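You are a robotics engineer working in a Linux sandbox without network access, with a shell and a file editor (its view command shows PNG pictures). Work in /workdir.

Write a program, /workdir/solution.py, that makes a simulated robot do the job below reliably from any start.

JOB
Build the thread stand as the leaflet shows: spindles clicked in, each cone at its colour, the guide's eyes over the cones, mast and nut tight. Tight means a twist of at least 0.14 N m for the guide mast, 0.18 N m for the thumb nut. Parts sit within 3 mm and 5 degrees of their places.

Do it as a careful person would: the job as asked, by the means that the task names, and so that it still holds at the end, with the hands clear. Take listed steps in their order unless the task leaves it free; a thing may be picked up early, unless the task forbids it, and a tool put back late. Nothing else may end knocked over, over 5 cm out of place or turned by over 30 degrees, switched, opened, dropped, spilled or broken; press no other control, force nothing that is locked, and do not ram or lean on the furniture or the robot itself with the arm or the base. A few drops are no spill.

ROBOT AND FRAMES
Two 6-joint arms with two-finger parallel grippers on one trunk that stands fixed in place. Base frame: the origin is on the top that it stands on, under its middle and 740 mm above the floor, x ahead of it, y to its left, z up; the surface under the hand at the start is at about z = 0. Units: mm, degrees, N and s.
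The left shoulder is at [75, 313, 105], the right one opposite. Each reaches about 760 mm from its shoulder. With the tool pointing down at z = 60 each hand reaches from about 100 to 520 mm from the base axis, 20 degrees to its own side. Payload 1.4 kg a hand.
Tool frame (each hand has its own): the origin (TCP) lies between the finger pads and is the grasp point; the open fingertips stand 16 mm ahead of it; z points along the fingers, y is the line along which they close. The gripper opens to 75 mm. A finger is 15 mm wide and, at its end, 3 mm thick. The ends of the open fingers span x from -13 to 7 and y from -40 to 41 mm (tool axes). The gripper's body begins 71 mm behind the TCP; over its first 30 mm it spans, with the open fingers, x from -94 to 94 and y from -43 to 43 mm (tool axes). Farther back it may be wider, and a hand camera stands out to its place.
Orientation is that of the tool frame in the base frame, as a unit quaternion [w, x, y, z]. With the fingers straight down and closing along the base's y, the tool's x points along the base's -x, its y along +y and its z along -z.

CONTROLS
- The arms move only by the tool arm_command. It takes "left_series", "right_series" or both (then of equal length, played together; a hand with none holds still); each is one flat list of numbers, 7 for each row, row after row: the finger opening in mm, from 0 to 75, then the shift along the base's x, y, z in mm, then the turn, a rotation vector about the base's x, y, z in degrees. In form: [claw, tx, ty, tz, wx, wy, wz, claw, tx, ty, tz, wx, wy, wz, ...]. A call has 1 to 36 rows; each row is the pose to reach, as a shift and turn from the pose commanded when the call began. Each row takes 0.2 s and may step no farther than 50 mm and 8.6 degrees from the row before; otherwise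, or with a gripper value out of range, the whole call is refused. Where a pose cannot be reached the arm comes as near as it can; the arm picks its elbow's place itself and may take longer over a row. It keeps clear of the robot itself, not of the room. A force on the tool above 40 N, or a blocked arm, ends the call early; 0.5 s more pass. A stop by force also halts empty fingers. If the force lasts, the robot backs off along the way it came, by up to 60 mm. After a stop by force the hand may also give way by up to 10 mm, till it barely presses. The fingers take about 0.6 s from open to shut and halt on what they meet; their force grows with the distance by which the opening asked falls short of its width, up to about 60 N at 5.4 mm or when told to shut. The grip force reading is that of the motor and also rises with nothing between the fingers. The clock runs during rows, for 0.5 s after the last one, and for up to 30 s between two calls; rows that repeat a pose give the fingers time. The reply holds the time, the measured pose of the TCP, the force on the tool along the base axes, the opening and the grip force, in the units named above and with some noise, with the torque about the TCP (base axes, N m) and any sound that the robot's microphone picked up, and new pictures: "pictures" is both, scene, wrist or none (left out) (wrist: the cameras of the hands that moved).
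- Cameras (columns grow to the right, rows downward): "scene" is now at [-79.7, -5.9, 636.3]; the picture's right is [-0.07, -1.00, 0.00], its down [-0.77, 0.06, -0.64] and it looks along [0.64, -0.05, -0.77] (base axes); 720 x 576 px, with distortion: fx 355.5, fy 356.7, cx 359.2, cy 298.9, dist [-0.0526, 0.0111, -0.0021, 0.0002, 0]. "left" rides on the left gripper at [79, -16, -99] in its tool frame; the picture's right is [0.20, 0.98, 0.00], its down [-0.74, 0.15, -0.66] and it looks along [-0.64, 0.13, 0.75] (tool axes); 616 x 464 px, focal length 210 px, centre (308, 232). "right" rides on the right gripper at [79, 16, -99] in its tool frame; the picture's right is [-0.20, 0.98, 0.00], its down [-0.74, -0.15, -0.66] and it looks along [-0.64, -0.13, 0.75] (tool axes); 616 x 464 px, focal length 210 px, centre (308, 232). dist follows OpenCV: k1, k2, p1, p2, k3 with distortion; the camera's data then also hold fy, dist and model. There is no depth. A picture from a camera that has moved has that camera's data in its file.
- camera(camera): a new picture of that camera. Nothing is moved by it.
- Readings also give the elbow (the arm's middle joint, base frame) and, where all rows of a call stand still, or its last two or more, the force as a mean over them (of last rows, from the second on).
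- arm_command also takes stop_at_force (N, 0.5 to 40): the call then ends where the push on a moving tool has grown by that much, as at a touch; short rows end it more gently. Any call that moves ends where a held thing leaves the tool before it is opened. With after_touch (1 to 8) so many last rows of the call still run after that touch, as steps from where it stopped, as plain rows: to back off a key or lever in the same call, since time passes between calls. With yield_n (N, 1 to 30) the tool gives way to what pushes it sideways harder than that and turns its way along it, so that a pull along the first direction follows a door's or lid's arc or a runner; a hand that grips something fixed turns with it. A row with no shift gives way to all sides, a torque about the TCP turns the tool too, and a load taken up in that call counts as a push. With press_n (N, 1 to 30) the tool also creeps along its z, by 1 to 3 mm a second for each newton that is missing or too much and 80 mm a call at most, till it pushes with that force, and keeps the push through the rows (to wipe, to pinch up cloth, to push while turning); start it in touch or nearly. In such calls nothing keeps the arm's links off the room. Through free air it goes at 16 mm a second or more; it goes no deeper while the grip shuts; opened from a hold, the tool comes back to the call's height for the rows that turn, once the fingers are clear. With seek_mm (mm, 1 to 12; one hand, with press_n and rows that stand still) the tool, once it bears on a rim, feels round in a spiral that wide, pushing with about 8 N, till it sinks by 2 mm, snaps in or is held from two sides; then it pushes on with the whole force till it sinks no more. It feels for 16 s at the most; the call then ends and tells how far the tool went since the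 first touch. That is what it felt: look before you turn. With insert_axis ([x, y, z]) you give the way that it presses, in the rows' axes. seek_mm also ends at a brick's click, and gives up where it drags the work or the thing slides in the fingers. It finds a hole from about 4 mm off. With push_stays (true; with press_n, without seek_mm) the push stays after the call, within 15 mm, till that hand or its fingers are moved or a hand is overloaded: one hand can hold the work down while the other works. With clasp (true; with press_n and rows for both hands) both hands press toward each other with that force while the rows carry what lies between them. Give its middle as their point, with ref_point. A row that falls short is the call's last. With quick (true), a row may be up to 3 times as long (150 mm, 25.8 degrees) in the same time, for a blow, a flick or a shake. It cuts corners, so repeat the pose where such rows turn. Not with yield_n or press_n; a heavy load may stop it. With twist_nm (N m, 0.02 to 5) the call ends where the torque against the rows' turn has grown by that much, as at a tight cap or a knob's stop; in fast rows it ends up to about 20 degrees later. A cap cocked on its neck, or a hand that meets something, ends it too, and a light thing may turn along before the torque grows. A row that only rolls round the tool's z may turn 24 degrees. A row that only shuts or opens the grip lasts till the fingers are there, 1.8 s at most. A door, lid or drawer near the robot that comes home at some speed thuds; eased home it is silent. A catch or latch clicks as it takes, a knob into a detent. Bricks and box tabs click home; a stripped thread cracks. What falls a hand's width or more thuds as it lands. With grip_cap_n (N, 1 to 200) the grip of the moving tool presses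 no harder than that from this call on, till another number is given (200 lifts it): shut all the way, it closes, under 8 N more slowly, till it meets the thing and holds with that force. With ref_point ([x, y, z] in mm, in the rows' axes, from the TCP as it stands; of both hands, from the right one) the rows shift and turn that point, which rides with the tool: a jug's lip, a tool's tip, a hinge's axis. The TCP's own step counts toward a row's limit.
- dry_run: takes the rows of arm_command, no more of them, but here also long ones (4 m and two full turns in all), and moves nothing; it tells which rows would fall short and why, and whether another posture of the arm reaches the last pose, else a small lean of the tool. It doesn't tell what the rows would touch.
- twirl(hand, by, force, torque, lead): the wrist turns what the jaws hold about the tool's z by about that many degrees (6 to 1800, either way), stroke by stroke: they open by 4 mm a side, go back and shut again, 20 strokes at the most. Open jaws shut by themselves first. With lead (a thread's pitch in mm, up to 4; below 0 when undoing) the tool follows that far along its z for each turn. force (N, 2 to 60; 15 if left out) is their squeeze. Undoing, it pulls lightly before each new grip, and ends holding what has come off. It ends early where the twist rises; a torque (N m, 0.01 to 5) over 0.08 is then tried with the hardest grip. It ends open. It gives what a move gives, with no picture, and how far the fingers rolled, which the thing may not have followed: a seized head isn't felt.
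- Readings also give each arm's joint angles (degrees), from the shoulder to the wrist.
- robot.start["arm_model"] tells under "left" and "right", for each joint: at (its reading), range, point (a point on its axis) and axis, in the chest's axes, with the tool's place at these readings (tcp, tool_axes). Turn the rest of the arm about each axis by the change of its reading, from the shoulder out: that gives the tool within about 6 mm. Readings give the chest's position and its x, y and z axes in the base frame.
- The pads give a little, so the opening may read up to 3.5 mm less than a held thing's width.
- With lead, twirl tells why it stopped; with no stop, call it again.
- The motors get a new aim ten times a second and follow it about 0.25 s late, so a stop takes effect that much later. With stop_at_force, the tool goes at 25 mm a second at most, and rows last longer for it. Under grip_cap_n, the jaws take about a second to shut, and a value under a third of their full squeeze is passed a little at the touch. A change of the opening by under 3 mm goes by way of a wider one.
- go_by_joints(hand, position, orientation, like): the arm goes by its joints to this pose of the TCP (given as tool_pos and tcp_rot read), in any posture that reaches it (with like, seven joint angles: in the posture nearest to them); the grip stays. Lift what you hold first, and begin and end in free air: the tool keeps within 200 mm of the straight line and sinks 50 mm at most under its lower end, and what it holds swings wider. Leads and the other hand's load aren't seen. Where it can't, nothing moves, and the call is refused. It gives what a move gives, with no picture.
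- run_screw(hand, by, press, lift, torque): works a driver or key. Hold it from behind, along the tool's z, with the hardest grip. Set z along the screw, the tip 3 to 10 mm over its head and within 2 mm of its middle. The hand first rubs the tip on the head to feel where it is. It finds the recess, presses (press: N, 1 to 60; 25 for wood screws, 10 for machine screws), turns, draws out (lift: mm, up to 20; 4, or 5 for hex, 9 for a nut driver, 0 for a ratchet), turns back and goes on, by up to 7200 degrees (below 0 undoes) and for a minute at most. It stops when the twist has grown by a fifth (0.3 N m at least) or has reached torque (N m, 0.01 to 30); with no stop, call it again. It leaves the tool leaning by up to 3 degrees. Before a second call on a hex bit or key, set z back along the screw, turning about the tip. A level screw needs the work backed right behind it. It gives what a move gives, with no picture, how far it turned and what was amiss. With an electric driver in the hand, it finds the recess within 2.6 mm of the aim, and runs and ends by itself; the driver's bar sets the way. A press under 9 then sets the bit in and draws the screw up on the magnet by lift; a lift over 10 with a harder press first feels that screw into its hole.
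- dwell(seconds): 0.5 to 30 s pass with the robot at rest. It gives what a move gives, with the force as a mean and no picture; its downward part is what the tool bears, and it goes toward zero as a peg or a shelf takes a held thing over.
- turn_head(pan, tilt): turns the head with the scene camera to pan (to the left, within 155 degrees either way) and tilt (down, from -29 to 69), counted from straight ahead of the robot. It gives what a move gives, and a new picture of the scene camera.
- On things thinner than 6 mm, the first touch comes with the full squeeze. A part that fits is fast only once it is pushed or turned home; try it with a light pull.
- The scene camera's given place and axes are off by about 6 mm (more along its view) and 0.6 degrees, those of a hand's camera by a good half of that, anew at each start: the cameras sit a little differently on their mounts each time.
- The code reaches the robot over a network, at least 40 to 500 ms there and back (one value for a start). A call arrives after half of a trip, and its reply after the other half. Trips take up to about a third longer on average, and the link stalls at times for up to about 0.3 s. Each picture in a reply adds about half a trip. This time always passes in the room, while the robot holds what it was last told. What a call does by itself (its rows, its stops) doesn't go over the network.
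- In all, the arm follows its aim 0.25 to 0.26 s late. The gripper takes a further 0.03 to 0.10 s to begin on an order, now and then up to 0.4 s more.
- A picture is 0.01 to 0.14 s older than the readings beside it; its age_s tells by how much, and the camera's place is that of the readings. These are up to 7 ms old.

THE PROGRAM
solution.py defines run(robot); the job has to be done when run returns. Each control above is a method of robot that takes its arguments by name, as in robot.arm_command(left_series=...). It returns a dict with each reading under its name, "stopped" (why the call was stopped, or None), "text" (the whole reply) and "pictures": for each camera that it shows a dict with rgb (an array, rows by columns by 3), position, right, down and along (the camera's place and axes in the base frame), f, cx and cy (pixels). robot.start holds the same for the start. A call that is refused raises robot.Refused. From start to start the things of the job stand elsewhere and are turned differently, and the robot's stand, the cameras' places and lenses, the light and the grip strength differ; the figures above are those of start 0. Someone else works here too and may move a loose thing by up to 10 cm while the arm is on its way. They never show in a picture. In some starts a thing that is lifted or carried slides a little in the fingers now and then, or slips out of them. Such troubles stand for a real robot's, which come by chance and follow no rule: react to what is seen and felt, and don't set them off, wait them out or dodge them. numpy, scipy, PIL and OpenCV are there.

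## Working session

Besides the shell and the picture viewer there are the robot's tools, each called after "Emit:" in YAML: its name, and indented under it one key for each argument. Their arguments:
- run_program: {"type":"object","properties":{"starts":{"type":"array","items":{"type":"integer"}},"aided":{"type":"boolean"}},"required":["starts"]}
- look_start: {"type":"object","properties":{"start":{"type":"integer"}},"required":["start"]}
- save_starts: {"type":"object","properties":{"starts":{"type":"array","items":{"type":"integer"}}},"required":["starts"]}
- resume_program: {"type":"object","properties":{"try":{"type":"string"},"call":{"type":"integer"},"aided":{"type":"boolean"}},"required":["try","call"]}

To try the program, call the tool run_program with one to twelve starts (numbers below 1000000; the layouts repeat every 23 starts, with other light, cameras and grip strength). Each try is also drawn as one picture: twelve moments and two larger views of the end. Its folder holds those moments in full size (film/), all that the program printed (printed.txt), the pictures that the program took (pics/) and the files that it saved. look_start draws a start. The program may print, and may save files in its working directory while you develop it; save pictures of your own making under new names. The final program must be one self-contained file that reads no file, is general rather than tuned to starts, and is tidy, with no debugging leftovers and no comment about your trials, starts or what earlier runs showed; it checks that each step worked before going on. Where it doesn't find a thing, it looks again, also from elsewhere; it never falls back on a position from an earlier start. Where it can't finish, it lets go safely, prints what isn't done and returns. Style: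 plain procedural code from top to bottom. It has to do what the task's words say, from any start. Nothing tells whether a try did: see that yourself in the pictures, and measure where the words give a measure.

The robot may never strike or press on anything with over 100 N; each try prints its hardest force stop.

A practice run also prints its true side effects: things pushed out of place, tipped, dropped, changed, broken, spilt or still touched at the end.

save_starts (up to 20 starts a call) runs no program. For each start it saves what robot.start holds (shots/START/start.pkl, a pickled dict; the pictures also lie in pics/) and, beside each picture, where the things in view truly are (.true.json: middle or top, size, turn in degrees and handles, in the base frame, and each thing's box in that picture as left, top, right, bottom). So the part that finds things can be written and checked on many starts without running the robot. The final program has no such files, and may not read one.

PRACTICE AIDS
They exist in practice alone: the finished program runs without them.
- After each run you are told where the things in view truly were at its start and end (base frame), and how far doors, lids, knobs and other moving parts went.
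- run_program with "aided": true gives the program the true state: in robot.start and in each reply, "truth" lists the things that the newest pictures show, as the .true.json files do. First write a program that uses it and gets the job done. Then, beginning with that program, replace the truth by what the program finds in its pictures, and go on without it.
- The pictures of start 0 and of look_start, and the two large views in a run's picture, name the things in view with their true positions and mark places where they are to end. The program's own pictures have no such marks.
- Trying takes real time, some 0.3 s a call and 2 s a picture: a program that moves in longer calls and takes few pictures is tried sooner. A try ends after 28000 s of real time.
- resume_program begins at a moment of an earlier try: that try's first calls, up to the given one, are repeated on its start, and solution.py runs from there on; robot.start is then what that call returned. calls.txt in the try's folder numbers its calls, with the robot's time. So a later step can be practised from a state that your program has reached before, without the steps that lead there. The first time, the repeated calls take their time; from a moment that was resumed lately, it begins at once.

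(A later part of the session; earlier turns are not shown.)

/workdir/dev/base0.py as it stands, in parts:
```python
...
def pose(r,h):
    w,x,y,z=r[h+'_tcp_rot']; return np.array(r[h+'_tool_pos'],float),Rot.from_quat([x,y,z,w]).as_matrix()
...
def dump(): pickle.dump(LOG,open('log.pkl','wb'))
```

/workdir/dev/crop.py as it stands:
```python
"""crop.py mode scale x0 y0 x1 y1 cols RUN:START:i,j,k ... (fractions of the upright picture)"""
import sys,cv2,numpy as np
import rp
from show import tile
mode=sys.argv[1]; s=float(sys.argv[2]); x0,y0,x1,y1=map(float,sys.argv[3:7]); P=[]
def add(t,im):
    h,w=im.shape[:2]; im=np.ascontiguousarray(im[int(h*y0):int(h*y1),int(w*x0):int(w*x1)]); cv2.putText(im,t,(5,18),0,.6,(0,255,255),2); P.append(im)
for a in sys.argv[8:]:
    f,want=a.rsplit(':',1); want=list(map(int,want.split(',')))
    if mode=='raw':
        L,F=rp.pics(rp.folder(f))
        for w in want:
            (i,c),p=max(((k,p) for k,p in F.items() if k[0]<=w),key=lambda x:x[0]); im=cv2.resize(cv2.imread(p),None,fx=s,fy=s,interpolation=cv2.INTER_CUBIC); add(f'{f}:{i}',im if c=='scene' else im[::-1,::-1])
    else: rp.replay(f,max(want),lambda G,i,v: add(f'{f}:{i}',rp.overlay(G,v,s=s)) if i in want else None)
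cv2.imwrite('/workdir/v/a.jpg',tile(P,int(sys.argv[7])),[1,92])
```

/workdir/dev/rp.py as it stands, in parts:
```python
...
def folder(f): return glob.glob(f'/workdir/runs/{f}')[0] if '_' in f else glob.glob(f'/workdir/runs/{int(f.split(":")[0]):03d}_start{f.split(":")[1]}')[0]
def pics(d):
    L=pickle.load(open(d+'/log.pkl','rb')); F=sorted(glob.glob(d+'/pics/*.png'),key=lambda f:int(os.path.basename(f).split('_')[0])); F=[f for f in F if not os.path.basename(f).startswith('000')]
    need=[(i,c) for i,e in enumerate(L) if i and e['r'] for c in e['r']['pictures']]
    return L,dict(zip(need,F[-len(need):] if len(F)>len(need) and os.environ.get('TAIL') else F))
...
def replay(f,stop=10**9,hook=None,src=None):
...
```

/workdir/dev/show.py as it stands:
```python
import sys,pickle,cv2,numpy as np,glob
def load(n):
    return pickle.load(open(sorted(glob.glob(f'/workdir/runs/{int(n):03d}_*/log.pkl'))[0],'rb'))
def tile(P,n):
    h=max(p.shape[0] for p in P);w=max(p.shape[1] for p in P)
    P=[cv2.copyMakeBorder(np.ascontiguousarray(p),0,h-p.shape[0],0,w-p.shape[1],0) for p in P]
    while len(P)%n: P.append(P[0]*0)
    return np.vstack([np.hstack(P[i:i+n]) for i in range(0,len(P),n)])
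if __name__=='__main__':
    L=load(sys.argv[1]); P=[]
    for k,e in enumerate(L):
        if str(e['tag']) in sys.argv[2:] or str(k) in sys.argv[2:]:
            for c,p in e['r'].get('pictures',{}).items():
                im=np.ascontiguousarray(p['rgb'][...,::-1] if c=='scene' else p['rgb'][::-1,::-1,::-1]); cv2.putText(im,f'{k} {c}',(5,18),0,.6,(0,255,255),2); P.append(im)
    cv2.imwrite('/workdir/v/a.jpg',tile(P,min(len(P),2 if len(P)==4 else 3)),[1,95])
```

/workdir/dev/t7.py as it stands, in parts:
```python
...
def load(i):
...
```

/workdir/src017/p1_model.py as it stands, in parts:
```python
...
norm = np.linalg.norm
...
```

View /workdir/v/b.jpg

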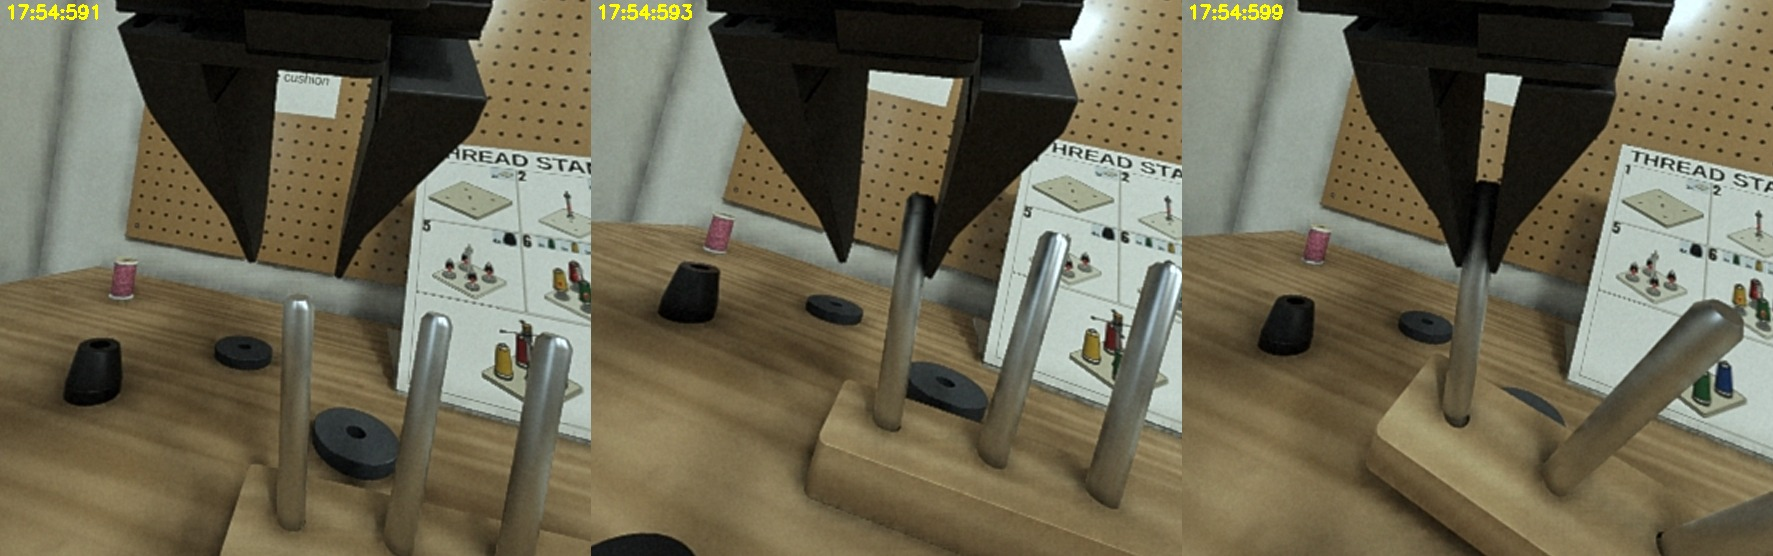

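View /workdir/v/c.jpg

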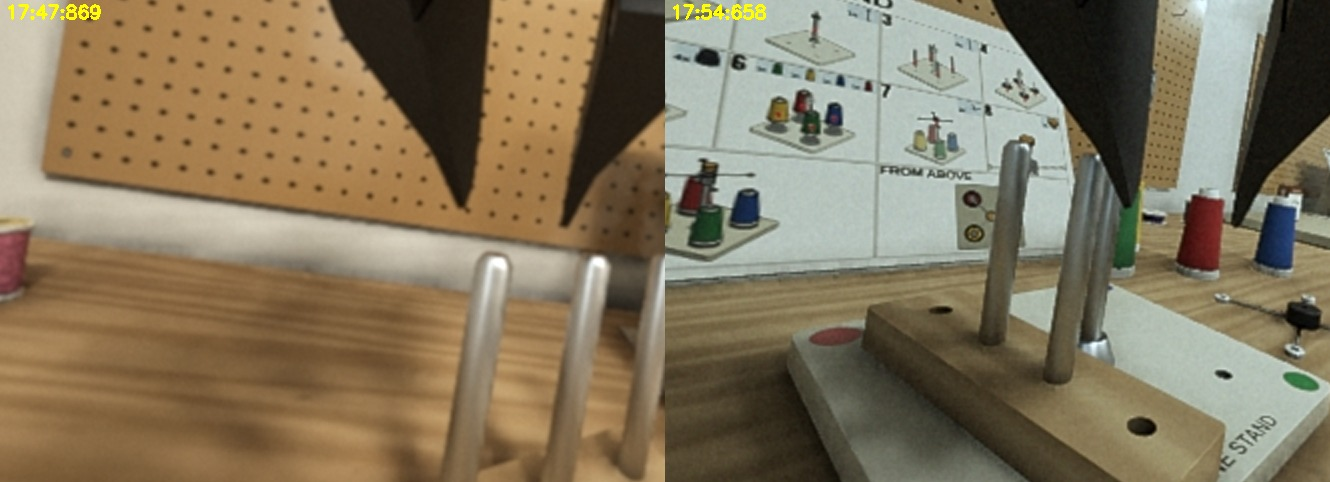

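```bash
cd /workdir/dev; cat > ls_pics.py <<'E'
import sys,rp
for a in sys.argv[1:]:
    f,lo,hi=a.rsplit(':',2); L,F=rp.pics(rp.folder(f)); print(f,[f"{i}{c[0]}" for (i,c) in F if int(lo)<=i<=int(hi)])
E
python3 ls_pics.py 17:47:850:1000 17:54:640:720 17:63:640:720; ls ../runs/017_start47/state* ../runs/017_start54/state* ../runs/017_start63/state* | sed 's/.*start//' | tr '\n' ' '; cat ../runs/017_start54/printed.txt | head -20; ls ../runs/017_start54
```

```text
17:47 ['856l', '859s', '860s', '861s', '862s', '863s', '864s', '865s', '866s', '869l', '871l', '878l', '881l', '883l', '887l', '891l', '894l', '899l', '900s', '906r', '910s', '911s', '915r', '919s', '920s', '923l', '926s', '927s', '931l', '935s', '936s', '940r', '944s', '945s', '949r']
17:54 ['645l', '648s', '649s', '650s', '651s', '652s', '653s', '654s', '655s', '658l', '661s', '662s', '665l', '668s', '669s', '673l', '677s', '678s', '681l']
17:63 ['640r', '642r', '648r', '652r', '653s', '657s', '658s', '661r', '664s', '665s', '668r', '670r', '674r', '679r', '680s', '684s', '685s', '688r', '691s', '692s', '695r']
47/state_479.pkl 47/state_50.pkl 47/state_777.pkl 47/state_803.pkl 47/state_842.pkl 47/state_856.pkl 47/state_899.pkl 47/state_906.pkl 47/state_915.pkl 47/state_923.pkl 47/state_931.pkl 47/state_940.pkl 47/state_949.pkl 54/state_477.pkl 54/state_51.pkl 54/state_553.pkl 54/state_585.pkl 54/state_631.pkl 54/state_645.pkl 54/state_658.pkl 54/state_665.pkl 54/state_673.pkl 54/state_681.pkl 63/state_136.pkl 63/state_164.pkl 63/state_191.pkl 63/state_220.pkl 63/state_245.pkl 63/state_268.pkl 63/state_291.pkl 63/state_318.pkl 63/state_334.pkl 63/state_354.pkl 63/state_385.pkl 63/state_409.pkl 63/state_434.pkl 63/state_458.pkl 63/state_482.pkl 63/state_509.pkl 63/state_53.pkl 63/state_542.pkl 63/state_574.pkl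 63/state_602.pkl 63/state_634.pkl 63/state_650.pkl 63/state_661.pkl 63/state_674.pkl 63/state_677.pkl 63/state_688.pkl 63/state_695.pkl Trying again, as the mast does not get tight.
Trying again, as the spindle has shifted in the fingers.
Trying again, as the spindle did not stay as it was set down.
Trying again, as the spindle is not where it was.
Trying again, as the spindle is not where it was.
Trying again, as the spindle is not where it was.
Trying again, as the spindle is not where it was.
Traceback (most recent call last):
  File "solution.py", line 1924, in run
    try: _run(_Logged(robot))
         ~~~~^^^^^^^^^^^^^^^^
  File "solution.py", line 1871, in run
    install(kind, seat, fasten)
    ~~~~~~~^^^^^^^^^^^^^^^^^^^^
  File "solution.py", line 1843, in install
    raise Trouble(f"the {kind} could not be put in its place")
<run_path>.Trouble: the spindle could not be put in its place

calls 682 cpu 47 real 1939
calls.txt
dbg.txt
film
film.png
log.pkl
pics
printed.txt
solution.py
state_477.pkl
state_51.pkl
state_553.pkl
state_585.pkl
state_631.pkl
state_645.pkl
state_658.pkl
state_665.pkl
state_673.pkl
state_681.pkl
```

```bash
cd /workdir/dev; python3 crop.py raw 2 0.15 0.3 0.8 0.8 2 17:47:859 17:54:648 17:63:658,685 && cp ../v/a.jpg ../v/b.jpg; python3 crop.py raw 1 0 0 1 1 3 17:47:856,923 17:54:645 17:63:661,668,688 && cp ../v/a.jpg ../v/c.jpg
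```

```text
(no output)
```

View /workdir/v/b.jpg

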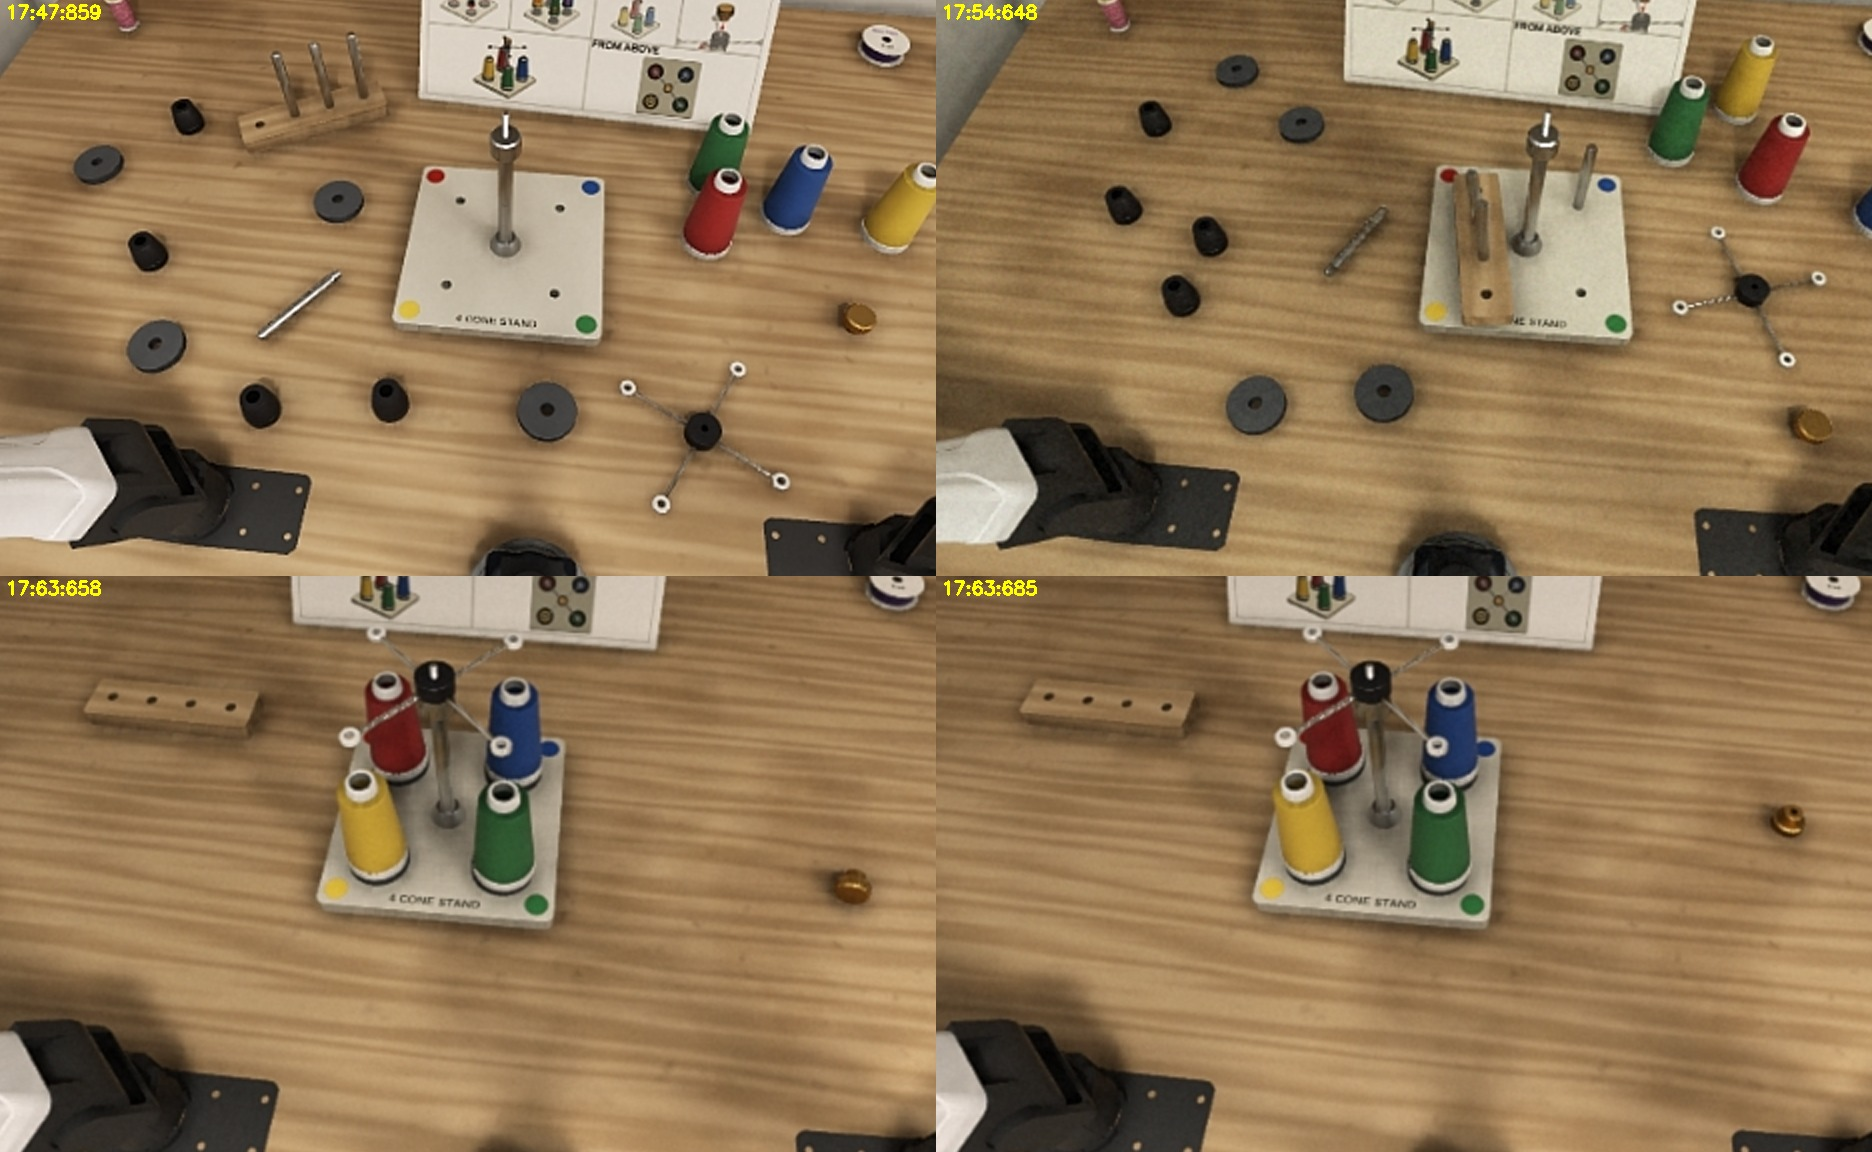

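View /workdir/v/c.jpg

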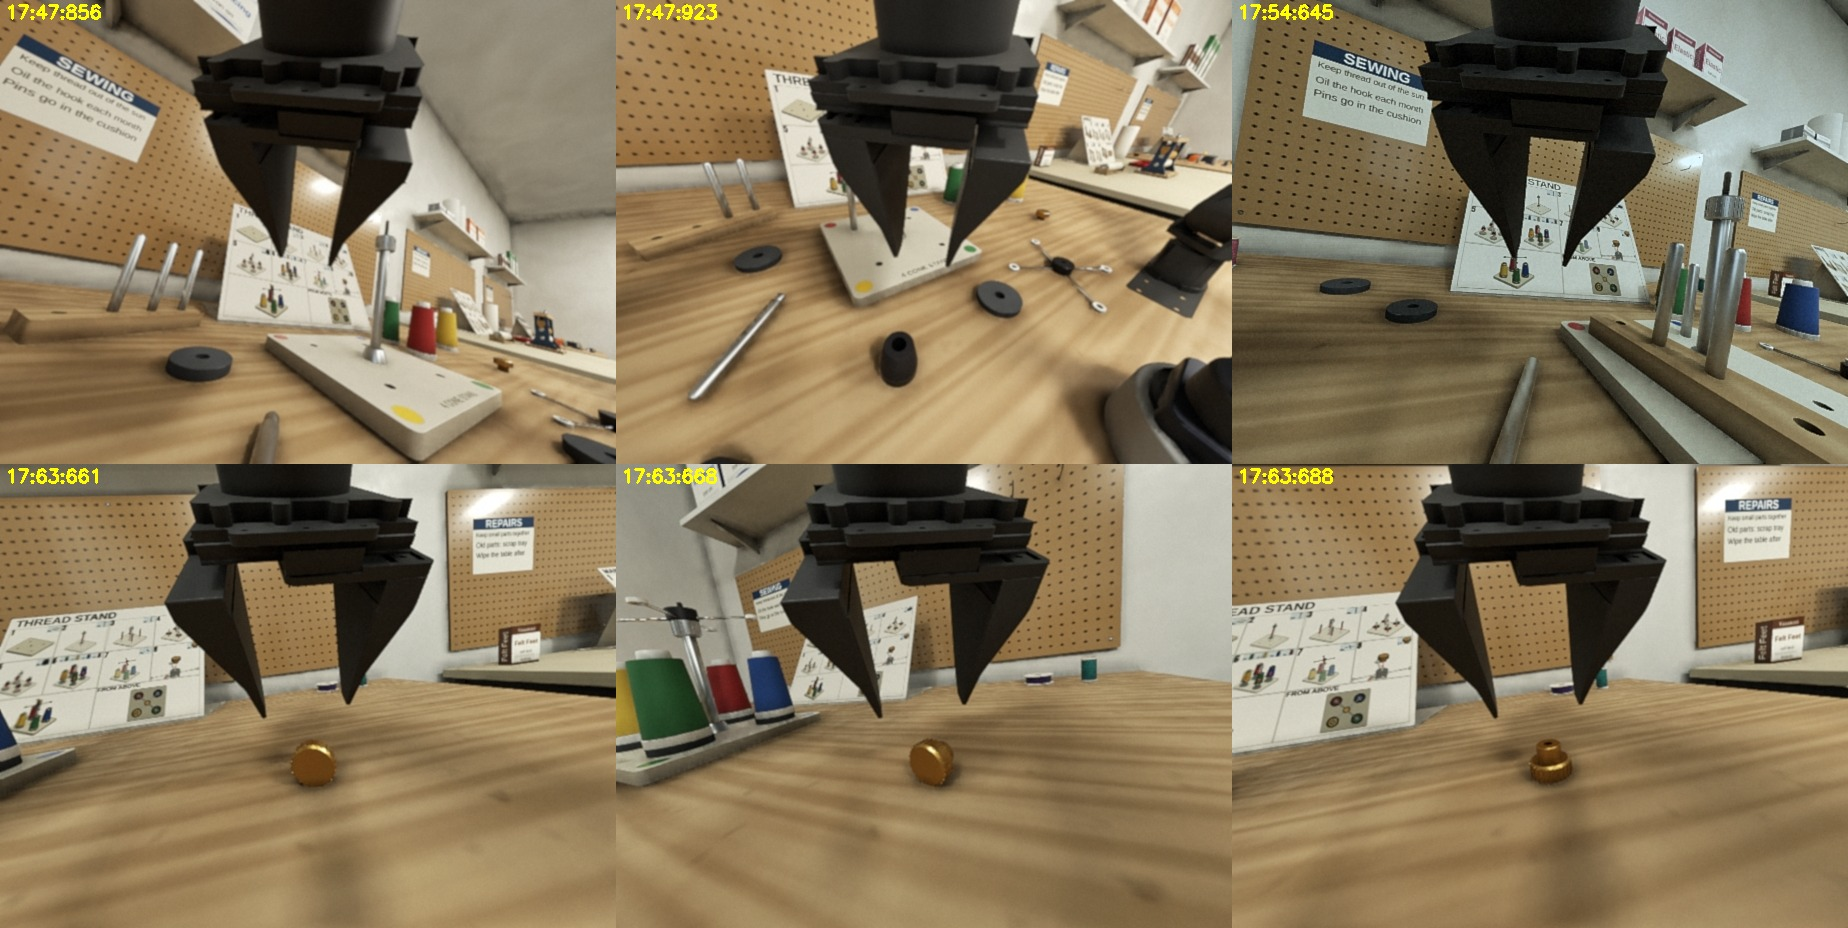

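```bash
cd /workdir/dev; cat > resid.py <<'E'
"""residuals (mm, outward +) of outline samples by height, after the fits"""
import sys,rp,pickle,numpy as np
OUT=[]
def hook(G,i,v):
    if v['camera']=='scene': return
    eye=G['camera_pose'](v)[0]
    for n,s in v['seen'].items():
        if not s or n=='plate': continue
        k=G['PARTS'][n]['kind']; pose=G['part_pose'](n)
        if np.linalg.norm(pose[0]-eye)>300: continue
        X,N,T,_=G['outline'](v,k,pose,G['standing_frusta'](n))
        if len(X)<5: continue
        px=G['pixels_of'](v,X); off,cl=G['edge_offsets'](v,px,N,1.5)
        J=np.array([((G['pixels_of'](v,X+1e-3*u)-px)*N).sum(1)/1e-3 for u in np.eye(3)]); sc=np.linalg.norm(J,axis=0)
        loc=(X-pose[0])@pose[1]; e=(eye-pose[0])@pose[1]
        az=G['wrap'](np.arctan2(loc[:,1],loc[:,0])-np.arctan2(e[1],e[0]))
        OUT.append((k,G['PARTS'][n]['holder'],i,np.c_[np.hypot(loc[:,0],loc[:,1]),loc[:,2],az,off/sc,cl,off]))
for f in sys.argv[1:]:
    OUT.clear(); rp.replay(f,hook=hook); pickle.dump(OUT,open(f'/tmp/res_{f.replace(":","_")}.pkl','wb'))
E
(time python3 resid.py 17:55 17:58 17:52 >/dev/null) 2>&1 | grep real & (python3 resid.py 17:65 17:49 17:63 > /dev/null); wait
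cat > resid2.py <<'E'
import glob,pickle,numpy as np
O=sum((pickle.load(open(f,'rb')) for f in glob.glob('/tmp/res_*.pkl')),[])
for kind in ('cone','pad','adapter','guide','nut','spindle','mast'):
  print(kind)
  for where in ('table','hand','plate'):
    R=[r for k,h,i,r in O if (k==kind or kind=='cone' and k in('red','blue','green','yellow')) and {None:'table','plate':'plate'}.get(h,'hand')==where]
    if not R: continue
    R=np.vstack(R); R=R[R[:,4]>.3]; out=[]
    keys,c=np.unique(R[:,:2].round(1),axis=0,return_counts=True); used=np.zeros(len(R),bool)
    for key in keys[c>len(R)*.012]:
        m=(abs(R[:,:2].round(1)-key)<.01).all(1)
        if np.std(abs(R[m,2]))<.2: continue
        used|=m
        out.append(f"r{key[0]:g}z{key[1]:g}["+" ".join(f"{t}{np.median(R[m&q,3]):+.2f}" for t,q in (('n',abs(R[:,2])<.9),('s',(abs(R[:,2])>=.9)&(abs(R[:,2])<2.2)),('f',abs(R[:,2])>=2.2)) if (m&q).sum()>10)+"]")
    F=R[~used]; ed=np.linspace(F[:,1].min(),F[:,1].max()+.01,8) if len(F) else []
    print('  ',where,*out,'flank',*[f"{(a+b)/2:.0f}:{np.median(F[(F[:,1]>=a)&(F[:,1]<b),3]):+.2f}" for a,b in zip(ed,ed[1:]) if ((F[:,1]>=a)&(F[:,1]<b)).sum()>10])
E
python3 resid2.py
```

```text
real	2m37.921s
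cone
   table r9z105[n+0.09 s+0.07 f-0.07] r11.6z105[n+0.05 s-0.01 f-0.19] r12.8z95[n-0.22 s-0.01] r20z95[n+0.04 s-0.12 f-0.10] r27z8[n-0.20 s-0.42] r27.5z-0[n+0.05 s+0.12] flank 8:+0.02 23:+0.20 38:+0.22 52:+0.23 67:+0.26 82:+0.29 97:+0.28
   hand r9z105[n+0.39 s-0.04 f+0.15] r11.6z105[n+0.05 s-0.12 f+0.04] r12.8z95[n-0.02 s-0.08] r20z95[n+0.05 s-0.15 f-0.07] r27z8[n-0.32 s-0.53] r27.5z-0[n+0.05 s+0.07] flank 8:+0.14 23:+0.24 38:+0.28 52:+0.31 67:+0.35 97:+0.17
   plate r9z105[n+0.05 s+0.04 f-0.21] r11.6z105[n-0.06 s-0.01 f+0.04] r12.8z95[n-0.31 s-0.08] r20z95[n+0.10 s-0.11 f-0.15] r27z8[n-0.06 s-0.15] flank 7:-0.07 22:+0.05 37:+0.08 52:+0.10 67:+0.16 82:+0.21 97:+0.31
pad
   table r6.6z10[n+0.14 s+0.14 f-0.00] r27.8z0[n-0.06 s+0.01] r27.8z10[n+0.21 s-0.07 f-0.10] flank 1:+0.25 3:+0.32 4:+0.31 5:+0.28 6:+0.32 8:+0.30 9:+0.24
   hand r6.6z10[n+0.09 s+0.08 f+0.02] r27.8z0[n-0.00 s-0.03] r27.8z10[n+0.15 s-0.07 f-0.02] flank 1:+0.29 3:+0.17 4:+0.17 6:+0.15 7:+0.11 9:+0.10
   plate r27.8z-0[n-0.07 s-0.03] r27.8z10[n+0.07 s-0.08 f-0.07] flank 1:+0.16 3:+0.21 4:+0.14 5:+0.21 7:+0.16 8:+0.23 9:+0.12
adapter
   table r6.6z34[n+0.00 s+0.17 f+0.15] r12.3z34[s+0.00 f-0.11] r17.5z0[n-0.02 s-0.09] r17.5z6[n+0.08 s-0.05] flank 3:-0.21 8:+0.34 12:+0.55 17:+0.54 22:+0.53 26:+0.48 31:+0.43
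   hand r6.6z34[n+0.00 s+0.05 f+0.09] r12.3z34[s-0.03 f-0.04] r17.5z0[n-0.02 s-0.05] r17.5z6[n-0.09 s+0.14] flank 3:+0.04 8:+0.03 12:+0.05 17:+0.47 22:+0.54 26:+0.44 31:+0.42
   plate r6.6z34[n+0.43 s+0.20] r12.3z34[s+0.04 f-0.06] r17.5z6[s-0.13] flank 2:-0.08 7:-0.07 12:-0.03 17:+0.08 21:+0.32 26:+0.38 31:+0.28
guide
   table r3.3z16[n-0.04 s+0.03 f+0.02] r15z-0[n+0.46 s+0.58] r15z16[s+0.29 f+0.08] r75.2z4[s+0.96 f+0.66] r76.4z4[] r85z4[s-0.05] r87.2z4[s+0.07 f+0.34] flank 1:-0.34 3:-0.03 5:+0.36 8:+0.43 10:+0.59 12:+0.59 14:+0.84
   hand r3.3z16[n-0.03 s+0.08 f+0.15] r15z0[n+0.21 s+0.23] r15z16[s+0.21 f+0.25] r75.5z4[n+0.58] r76.4z4[n+0.52 s+0.80] r82.6z4[n+0.08] r83.9z4[s+0.05] r85z4[s+0.06] r86z4[s+0.08] r87.1z4[s-0.01 f-0.38] r87.2z4[s-0.09 f-0.23] flank 0:-0.09 1:-0.06 2:-0.08 3:-0.10 4:+0.01
   plate r15z0[n+0.58 s+0.13] r15z16[s+0.17 f+0.08] r75.2z4[s+0.68 f+0.84] r76.4z4[n+0.19 s+0.54 f+0.58] r85z4[n-0.13 s-0.27 f+0.00] r86z4[n-0.14 s-0.37 f+0.05] r87.1z4[n-0.12 s-0.09 f+0.00] r87.2z4[s-0.07 f+0.05] flank 1:-0.08 3:+0.08 6:+0.55 8:+0.60 10:+0.78 13:+0.75 15:+0.36
nut
   table r8z-0[n-0.16 s-0.10] r13.5z24[s-0.28 f-0.27] r15z12[n-0.30 s-0.17] r15z22.5[s-0.27 f-0.20] flank 2:+0.57 5:+0.67 14:+0.12 17:+0.05 20:-0.02
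   hand r8z-0[n-0.05 s+0.20] r13.5z24[s+0.02 f-0.10] r15z12[n+0.03] flank
   plate r8z-0[n+0.11 s+0.40] r13.5z24[s-0.00 f-0.23] r15z12[n+0.11 s+0.09] flank 2:+0.83 5:+0.75 9:+0.83 12:+0.18 15:+0.17 18:+0.20 21:+0.15
spindle
   table r2.5z106[n+0.07 s+0.03 f-0.06] r5z104[s-0.08 f-0.05] flank 7:+0.08 22:-0.06 37:-0.04 52:+0.01 67:-0.02 81:-0.10 96:-0.16
   hand r2.5z106[n+0.02 s+0.18 f+0.02] r4z0[n-0.23 s+0.04] r6z12[n+0.23 s+0.01] flank 8:+0.63 23:-0.08 38:-0.10 52:-0.06 67:-0.07
   plate r2.5z106[n+0.47 s+0.08 f-0.11] r6z12[n-0.02 s-0.11] flank 7:-0.09 22:-0.09 37:-0.12 52:-0.11 67:-0.06 82:-0.04 97:+0.01
mast
   table r2.5z191[n-0.00 s-0.28 f+0.03] r12.5z165[n+0.04 s-0.12 f+0.25] r14z145[n+0.18 s-0.00] r14z164[s-0.11] r17z-0[n-0.22 s+0.00] flank 14:+0.01 41:-0.06 68:-0.06 95:-0.04 123:-0.04 150:+0.18 177:+0.04
   hand r2.5z191[n+0.06 s-0.45] r12.5z165[n+0.07 s+0.48 f+0.04] r14z145[n+0.26 s+0.01 f+1.12] r17z0[s-0.03] flank 14:+0.01 41:-0.03 68:-0.04 96:-0.02 123:-0.08 150:-0.08 177:-0.06
   plate r2.5z191[n-0.19 s-0.48 f-0.19] r12.5z165[n+0.03 s-0.07 f-0.01] r14z145[n+0.20 s-0.02 f+0.52] r14z164[n+0.02 s-0.18 f-0.09] r17z0[n-0.11 s-0.00 f+0.05] flank 14:+0.04 41:-0.07 68:-0.06 96:-0.04 123:-0.10 150:+0.14 177:-0.03
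```

```bash
cd /workdir/dev; cat > snaps.py <<'E'
"""snapshots of each look of a replay: picture file, camera pose, mask, part poses"""
import sys,rp,pickle,numpy as np
OUT=[]
def hook(G,i,v):
    OUT.append(dict(i=i,file=G['R'].F[i,v['camera']],camera=v['camera'],pose=G['camera_pose'](v),lens=v['lens'],dist=v['dist'],hidden=np.packbits(v['hidden']),seen=dict(v['seen']),who=G['R'].L[i]['who'],
      tools={h:G['tool_pose'](h) for h in G['SIDE']},parts={n:(p['kind'],p['holder'],G['part_pose'](n)) for n,p in G['PARTS'].items()},colours=G['PARTS'].get('plate',{}).get('colours'),rack=list(G['RACK_HOLES']),wood=dict(G['WOOD']),boxes=dict(G['BOXES'])))
for f in sys.argv[1:]:
    OUT.clear(); rp.replay(f,stop=1500,hook=hook); pickle.dump(OUT,open(f'/workdir/dev/snap_{f.replace(":","_")}.pkl','wb'))
E
(python3 snaps.py 17:55 17:58 17:52 17:54 17:48 >/dev/null) & (python3 snaps.py 17:65 17:49 17:63 17:47 17:59 > /dev/null); wait; ls -la snap_*; python3 - <<'E'
import json,glob,collections
S=collections.defaultdict(set)
for f in glob.glob('/workdir/shots/*/pics/*.true.json'):
    for t in json.load(open(f))['things']: S[t['name'].split()[-1]].add((*t['size'],*t['foot_top_z']))
for k,v in S.items(): print(k,sorted(v)[-4:])
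E
grep -h "^\[[0-9]*\] gap" -B12 ../runs/017_start55/dbg.txt | grep "PLAN\|\] gap" | cut -c1-50 | tail -20
```

```text
-rw-r--r-- 1 agent agent  5680584 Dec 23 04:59 snap_17_47.pkl
-rw-r--r-- 1 agent agent  2483558 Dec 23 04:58 snap_17_48.pkl
-rw-r--r-- 1 agent agent 10123044 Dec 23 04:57 snap_17_49.pkl
-rw-r--r-- 1 agent agent  4259945 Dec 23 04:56 snap_17_52.pkl
-rw-r--r-- 1 agent agent  3155583 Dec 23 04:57 snap_17_54.pkl
-rw-r--r-- 1 agent agent  1984766 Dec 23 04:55 snap_17_55.pkl
-rw-r--r-- 1 agent agent  1680088 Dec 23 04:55 snap_17_58.pkl
-rw-r--r-- 1 agent agent  8227973 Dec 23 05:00 snap_17_59.pkl
-rw-r--r-- 1 agent agent  7209947 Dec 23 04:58 snap_17_63.pkl
-rw-r--r-- 1 agent agent  2137407 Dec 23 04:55 snap_17_65.pkl
pad [(56.0, 53.0, 10.0, 0.0, 10.0)]
adapter [(35.0, 35.0, 34.0, 0.0, 34.0)]
cone [(55.0, 52.0, 105.0, 0.0, 105.0)]
guide [(126.0, 126.0, 16.0, 0.0, 16.0)]
spindle [(12.0, 12.0, 106.0, 9.0, 115.0), (12.0, 12.0, 106.0, 9.0, 116.0)]
mast [(34.0, 34.0, 191.0, 0.0, 191.0)]
[439] PLAN adapter 1 left 2.81 40.00 [371.49 107.7
[448] gap 33.60 [-0.04 -0.03  0.16]
[464] PLAN adapter 0 right 5.33 40.00 [504.79  40.
[477] gap 32.10 [-0.23 -0.98 -0.03]
[492] PLAN adapter 2 left 3.72 40.00 [344.02 323.8
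[503] gap 33.00 [0.44 0.47 0.4 ]
[523] PLAN adapter 3 left 1.63 40.00 [581.92 335.5
[531] gap 33.00 [0.57 0.12 0.62]
[546] PLAN blue right 0.88 50.00 [ 375.94 -408.59 
[556] gap 41.70 [-0.28  0.49 -0.35]
[577] PLAN red left 2.61 70.00 [ 440.73 -289.54   
[591] gap 43.50 [ 0.22 -0.72  0.63]
[610] PLAN green right 0.13 40.00 [ 526.93 -230.05
[622] gap 42.60 [-0.07 -0.19 -1.02]
[641] PLAN yellow right 0.73 50.00 [ 471.12 -426.3
[648] gap 43.50 [-0.81  0.09 -0.49]
[666] PLAN guide left 1.48 40.00 [ 267.4  -259.46 
[678] gap 29.70 [0.06 0.01 0.99]
[699] PLAN nut right 0.57 40.00 [ 261.98 -471.34  
[709] gap 28.20 [ 0.24  0.5  -0.32]
```

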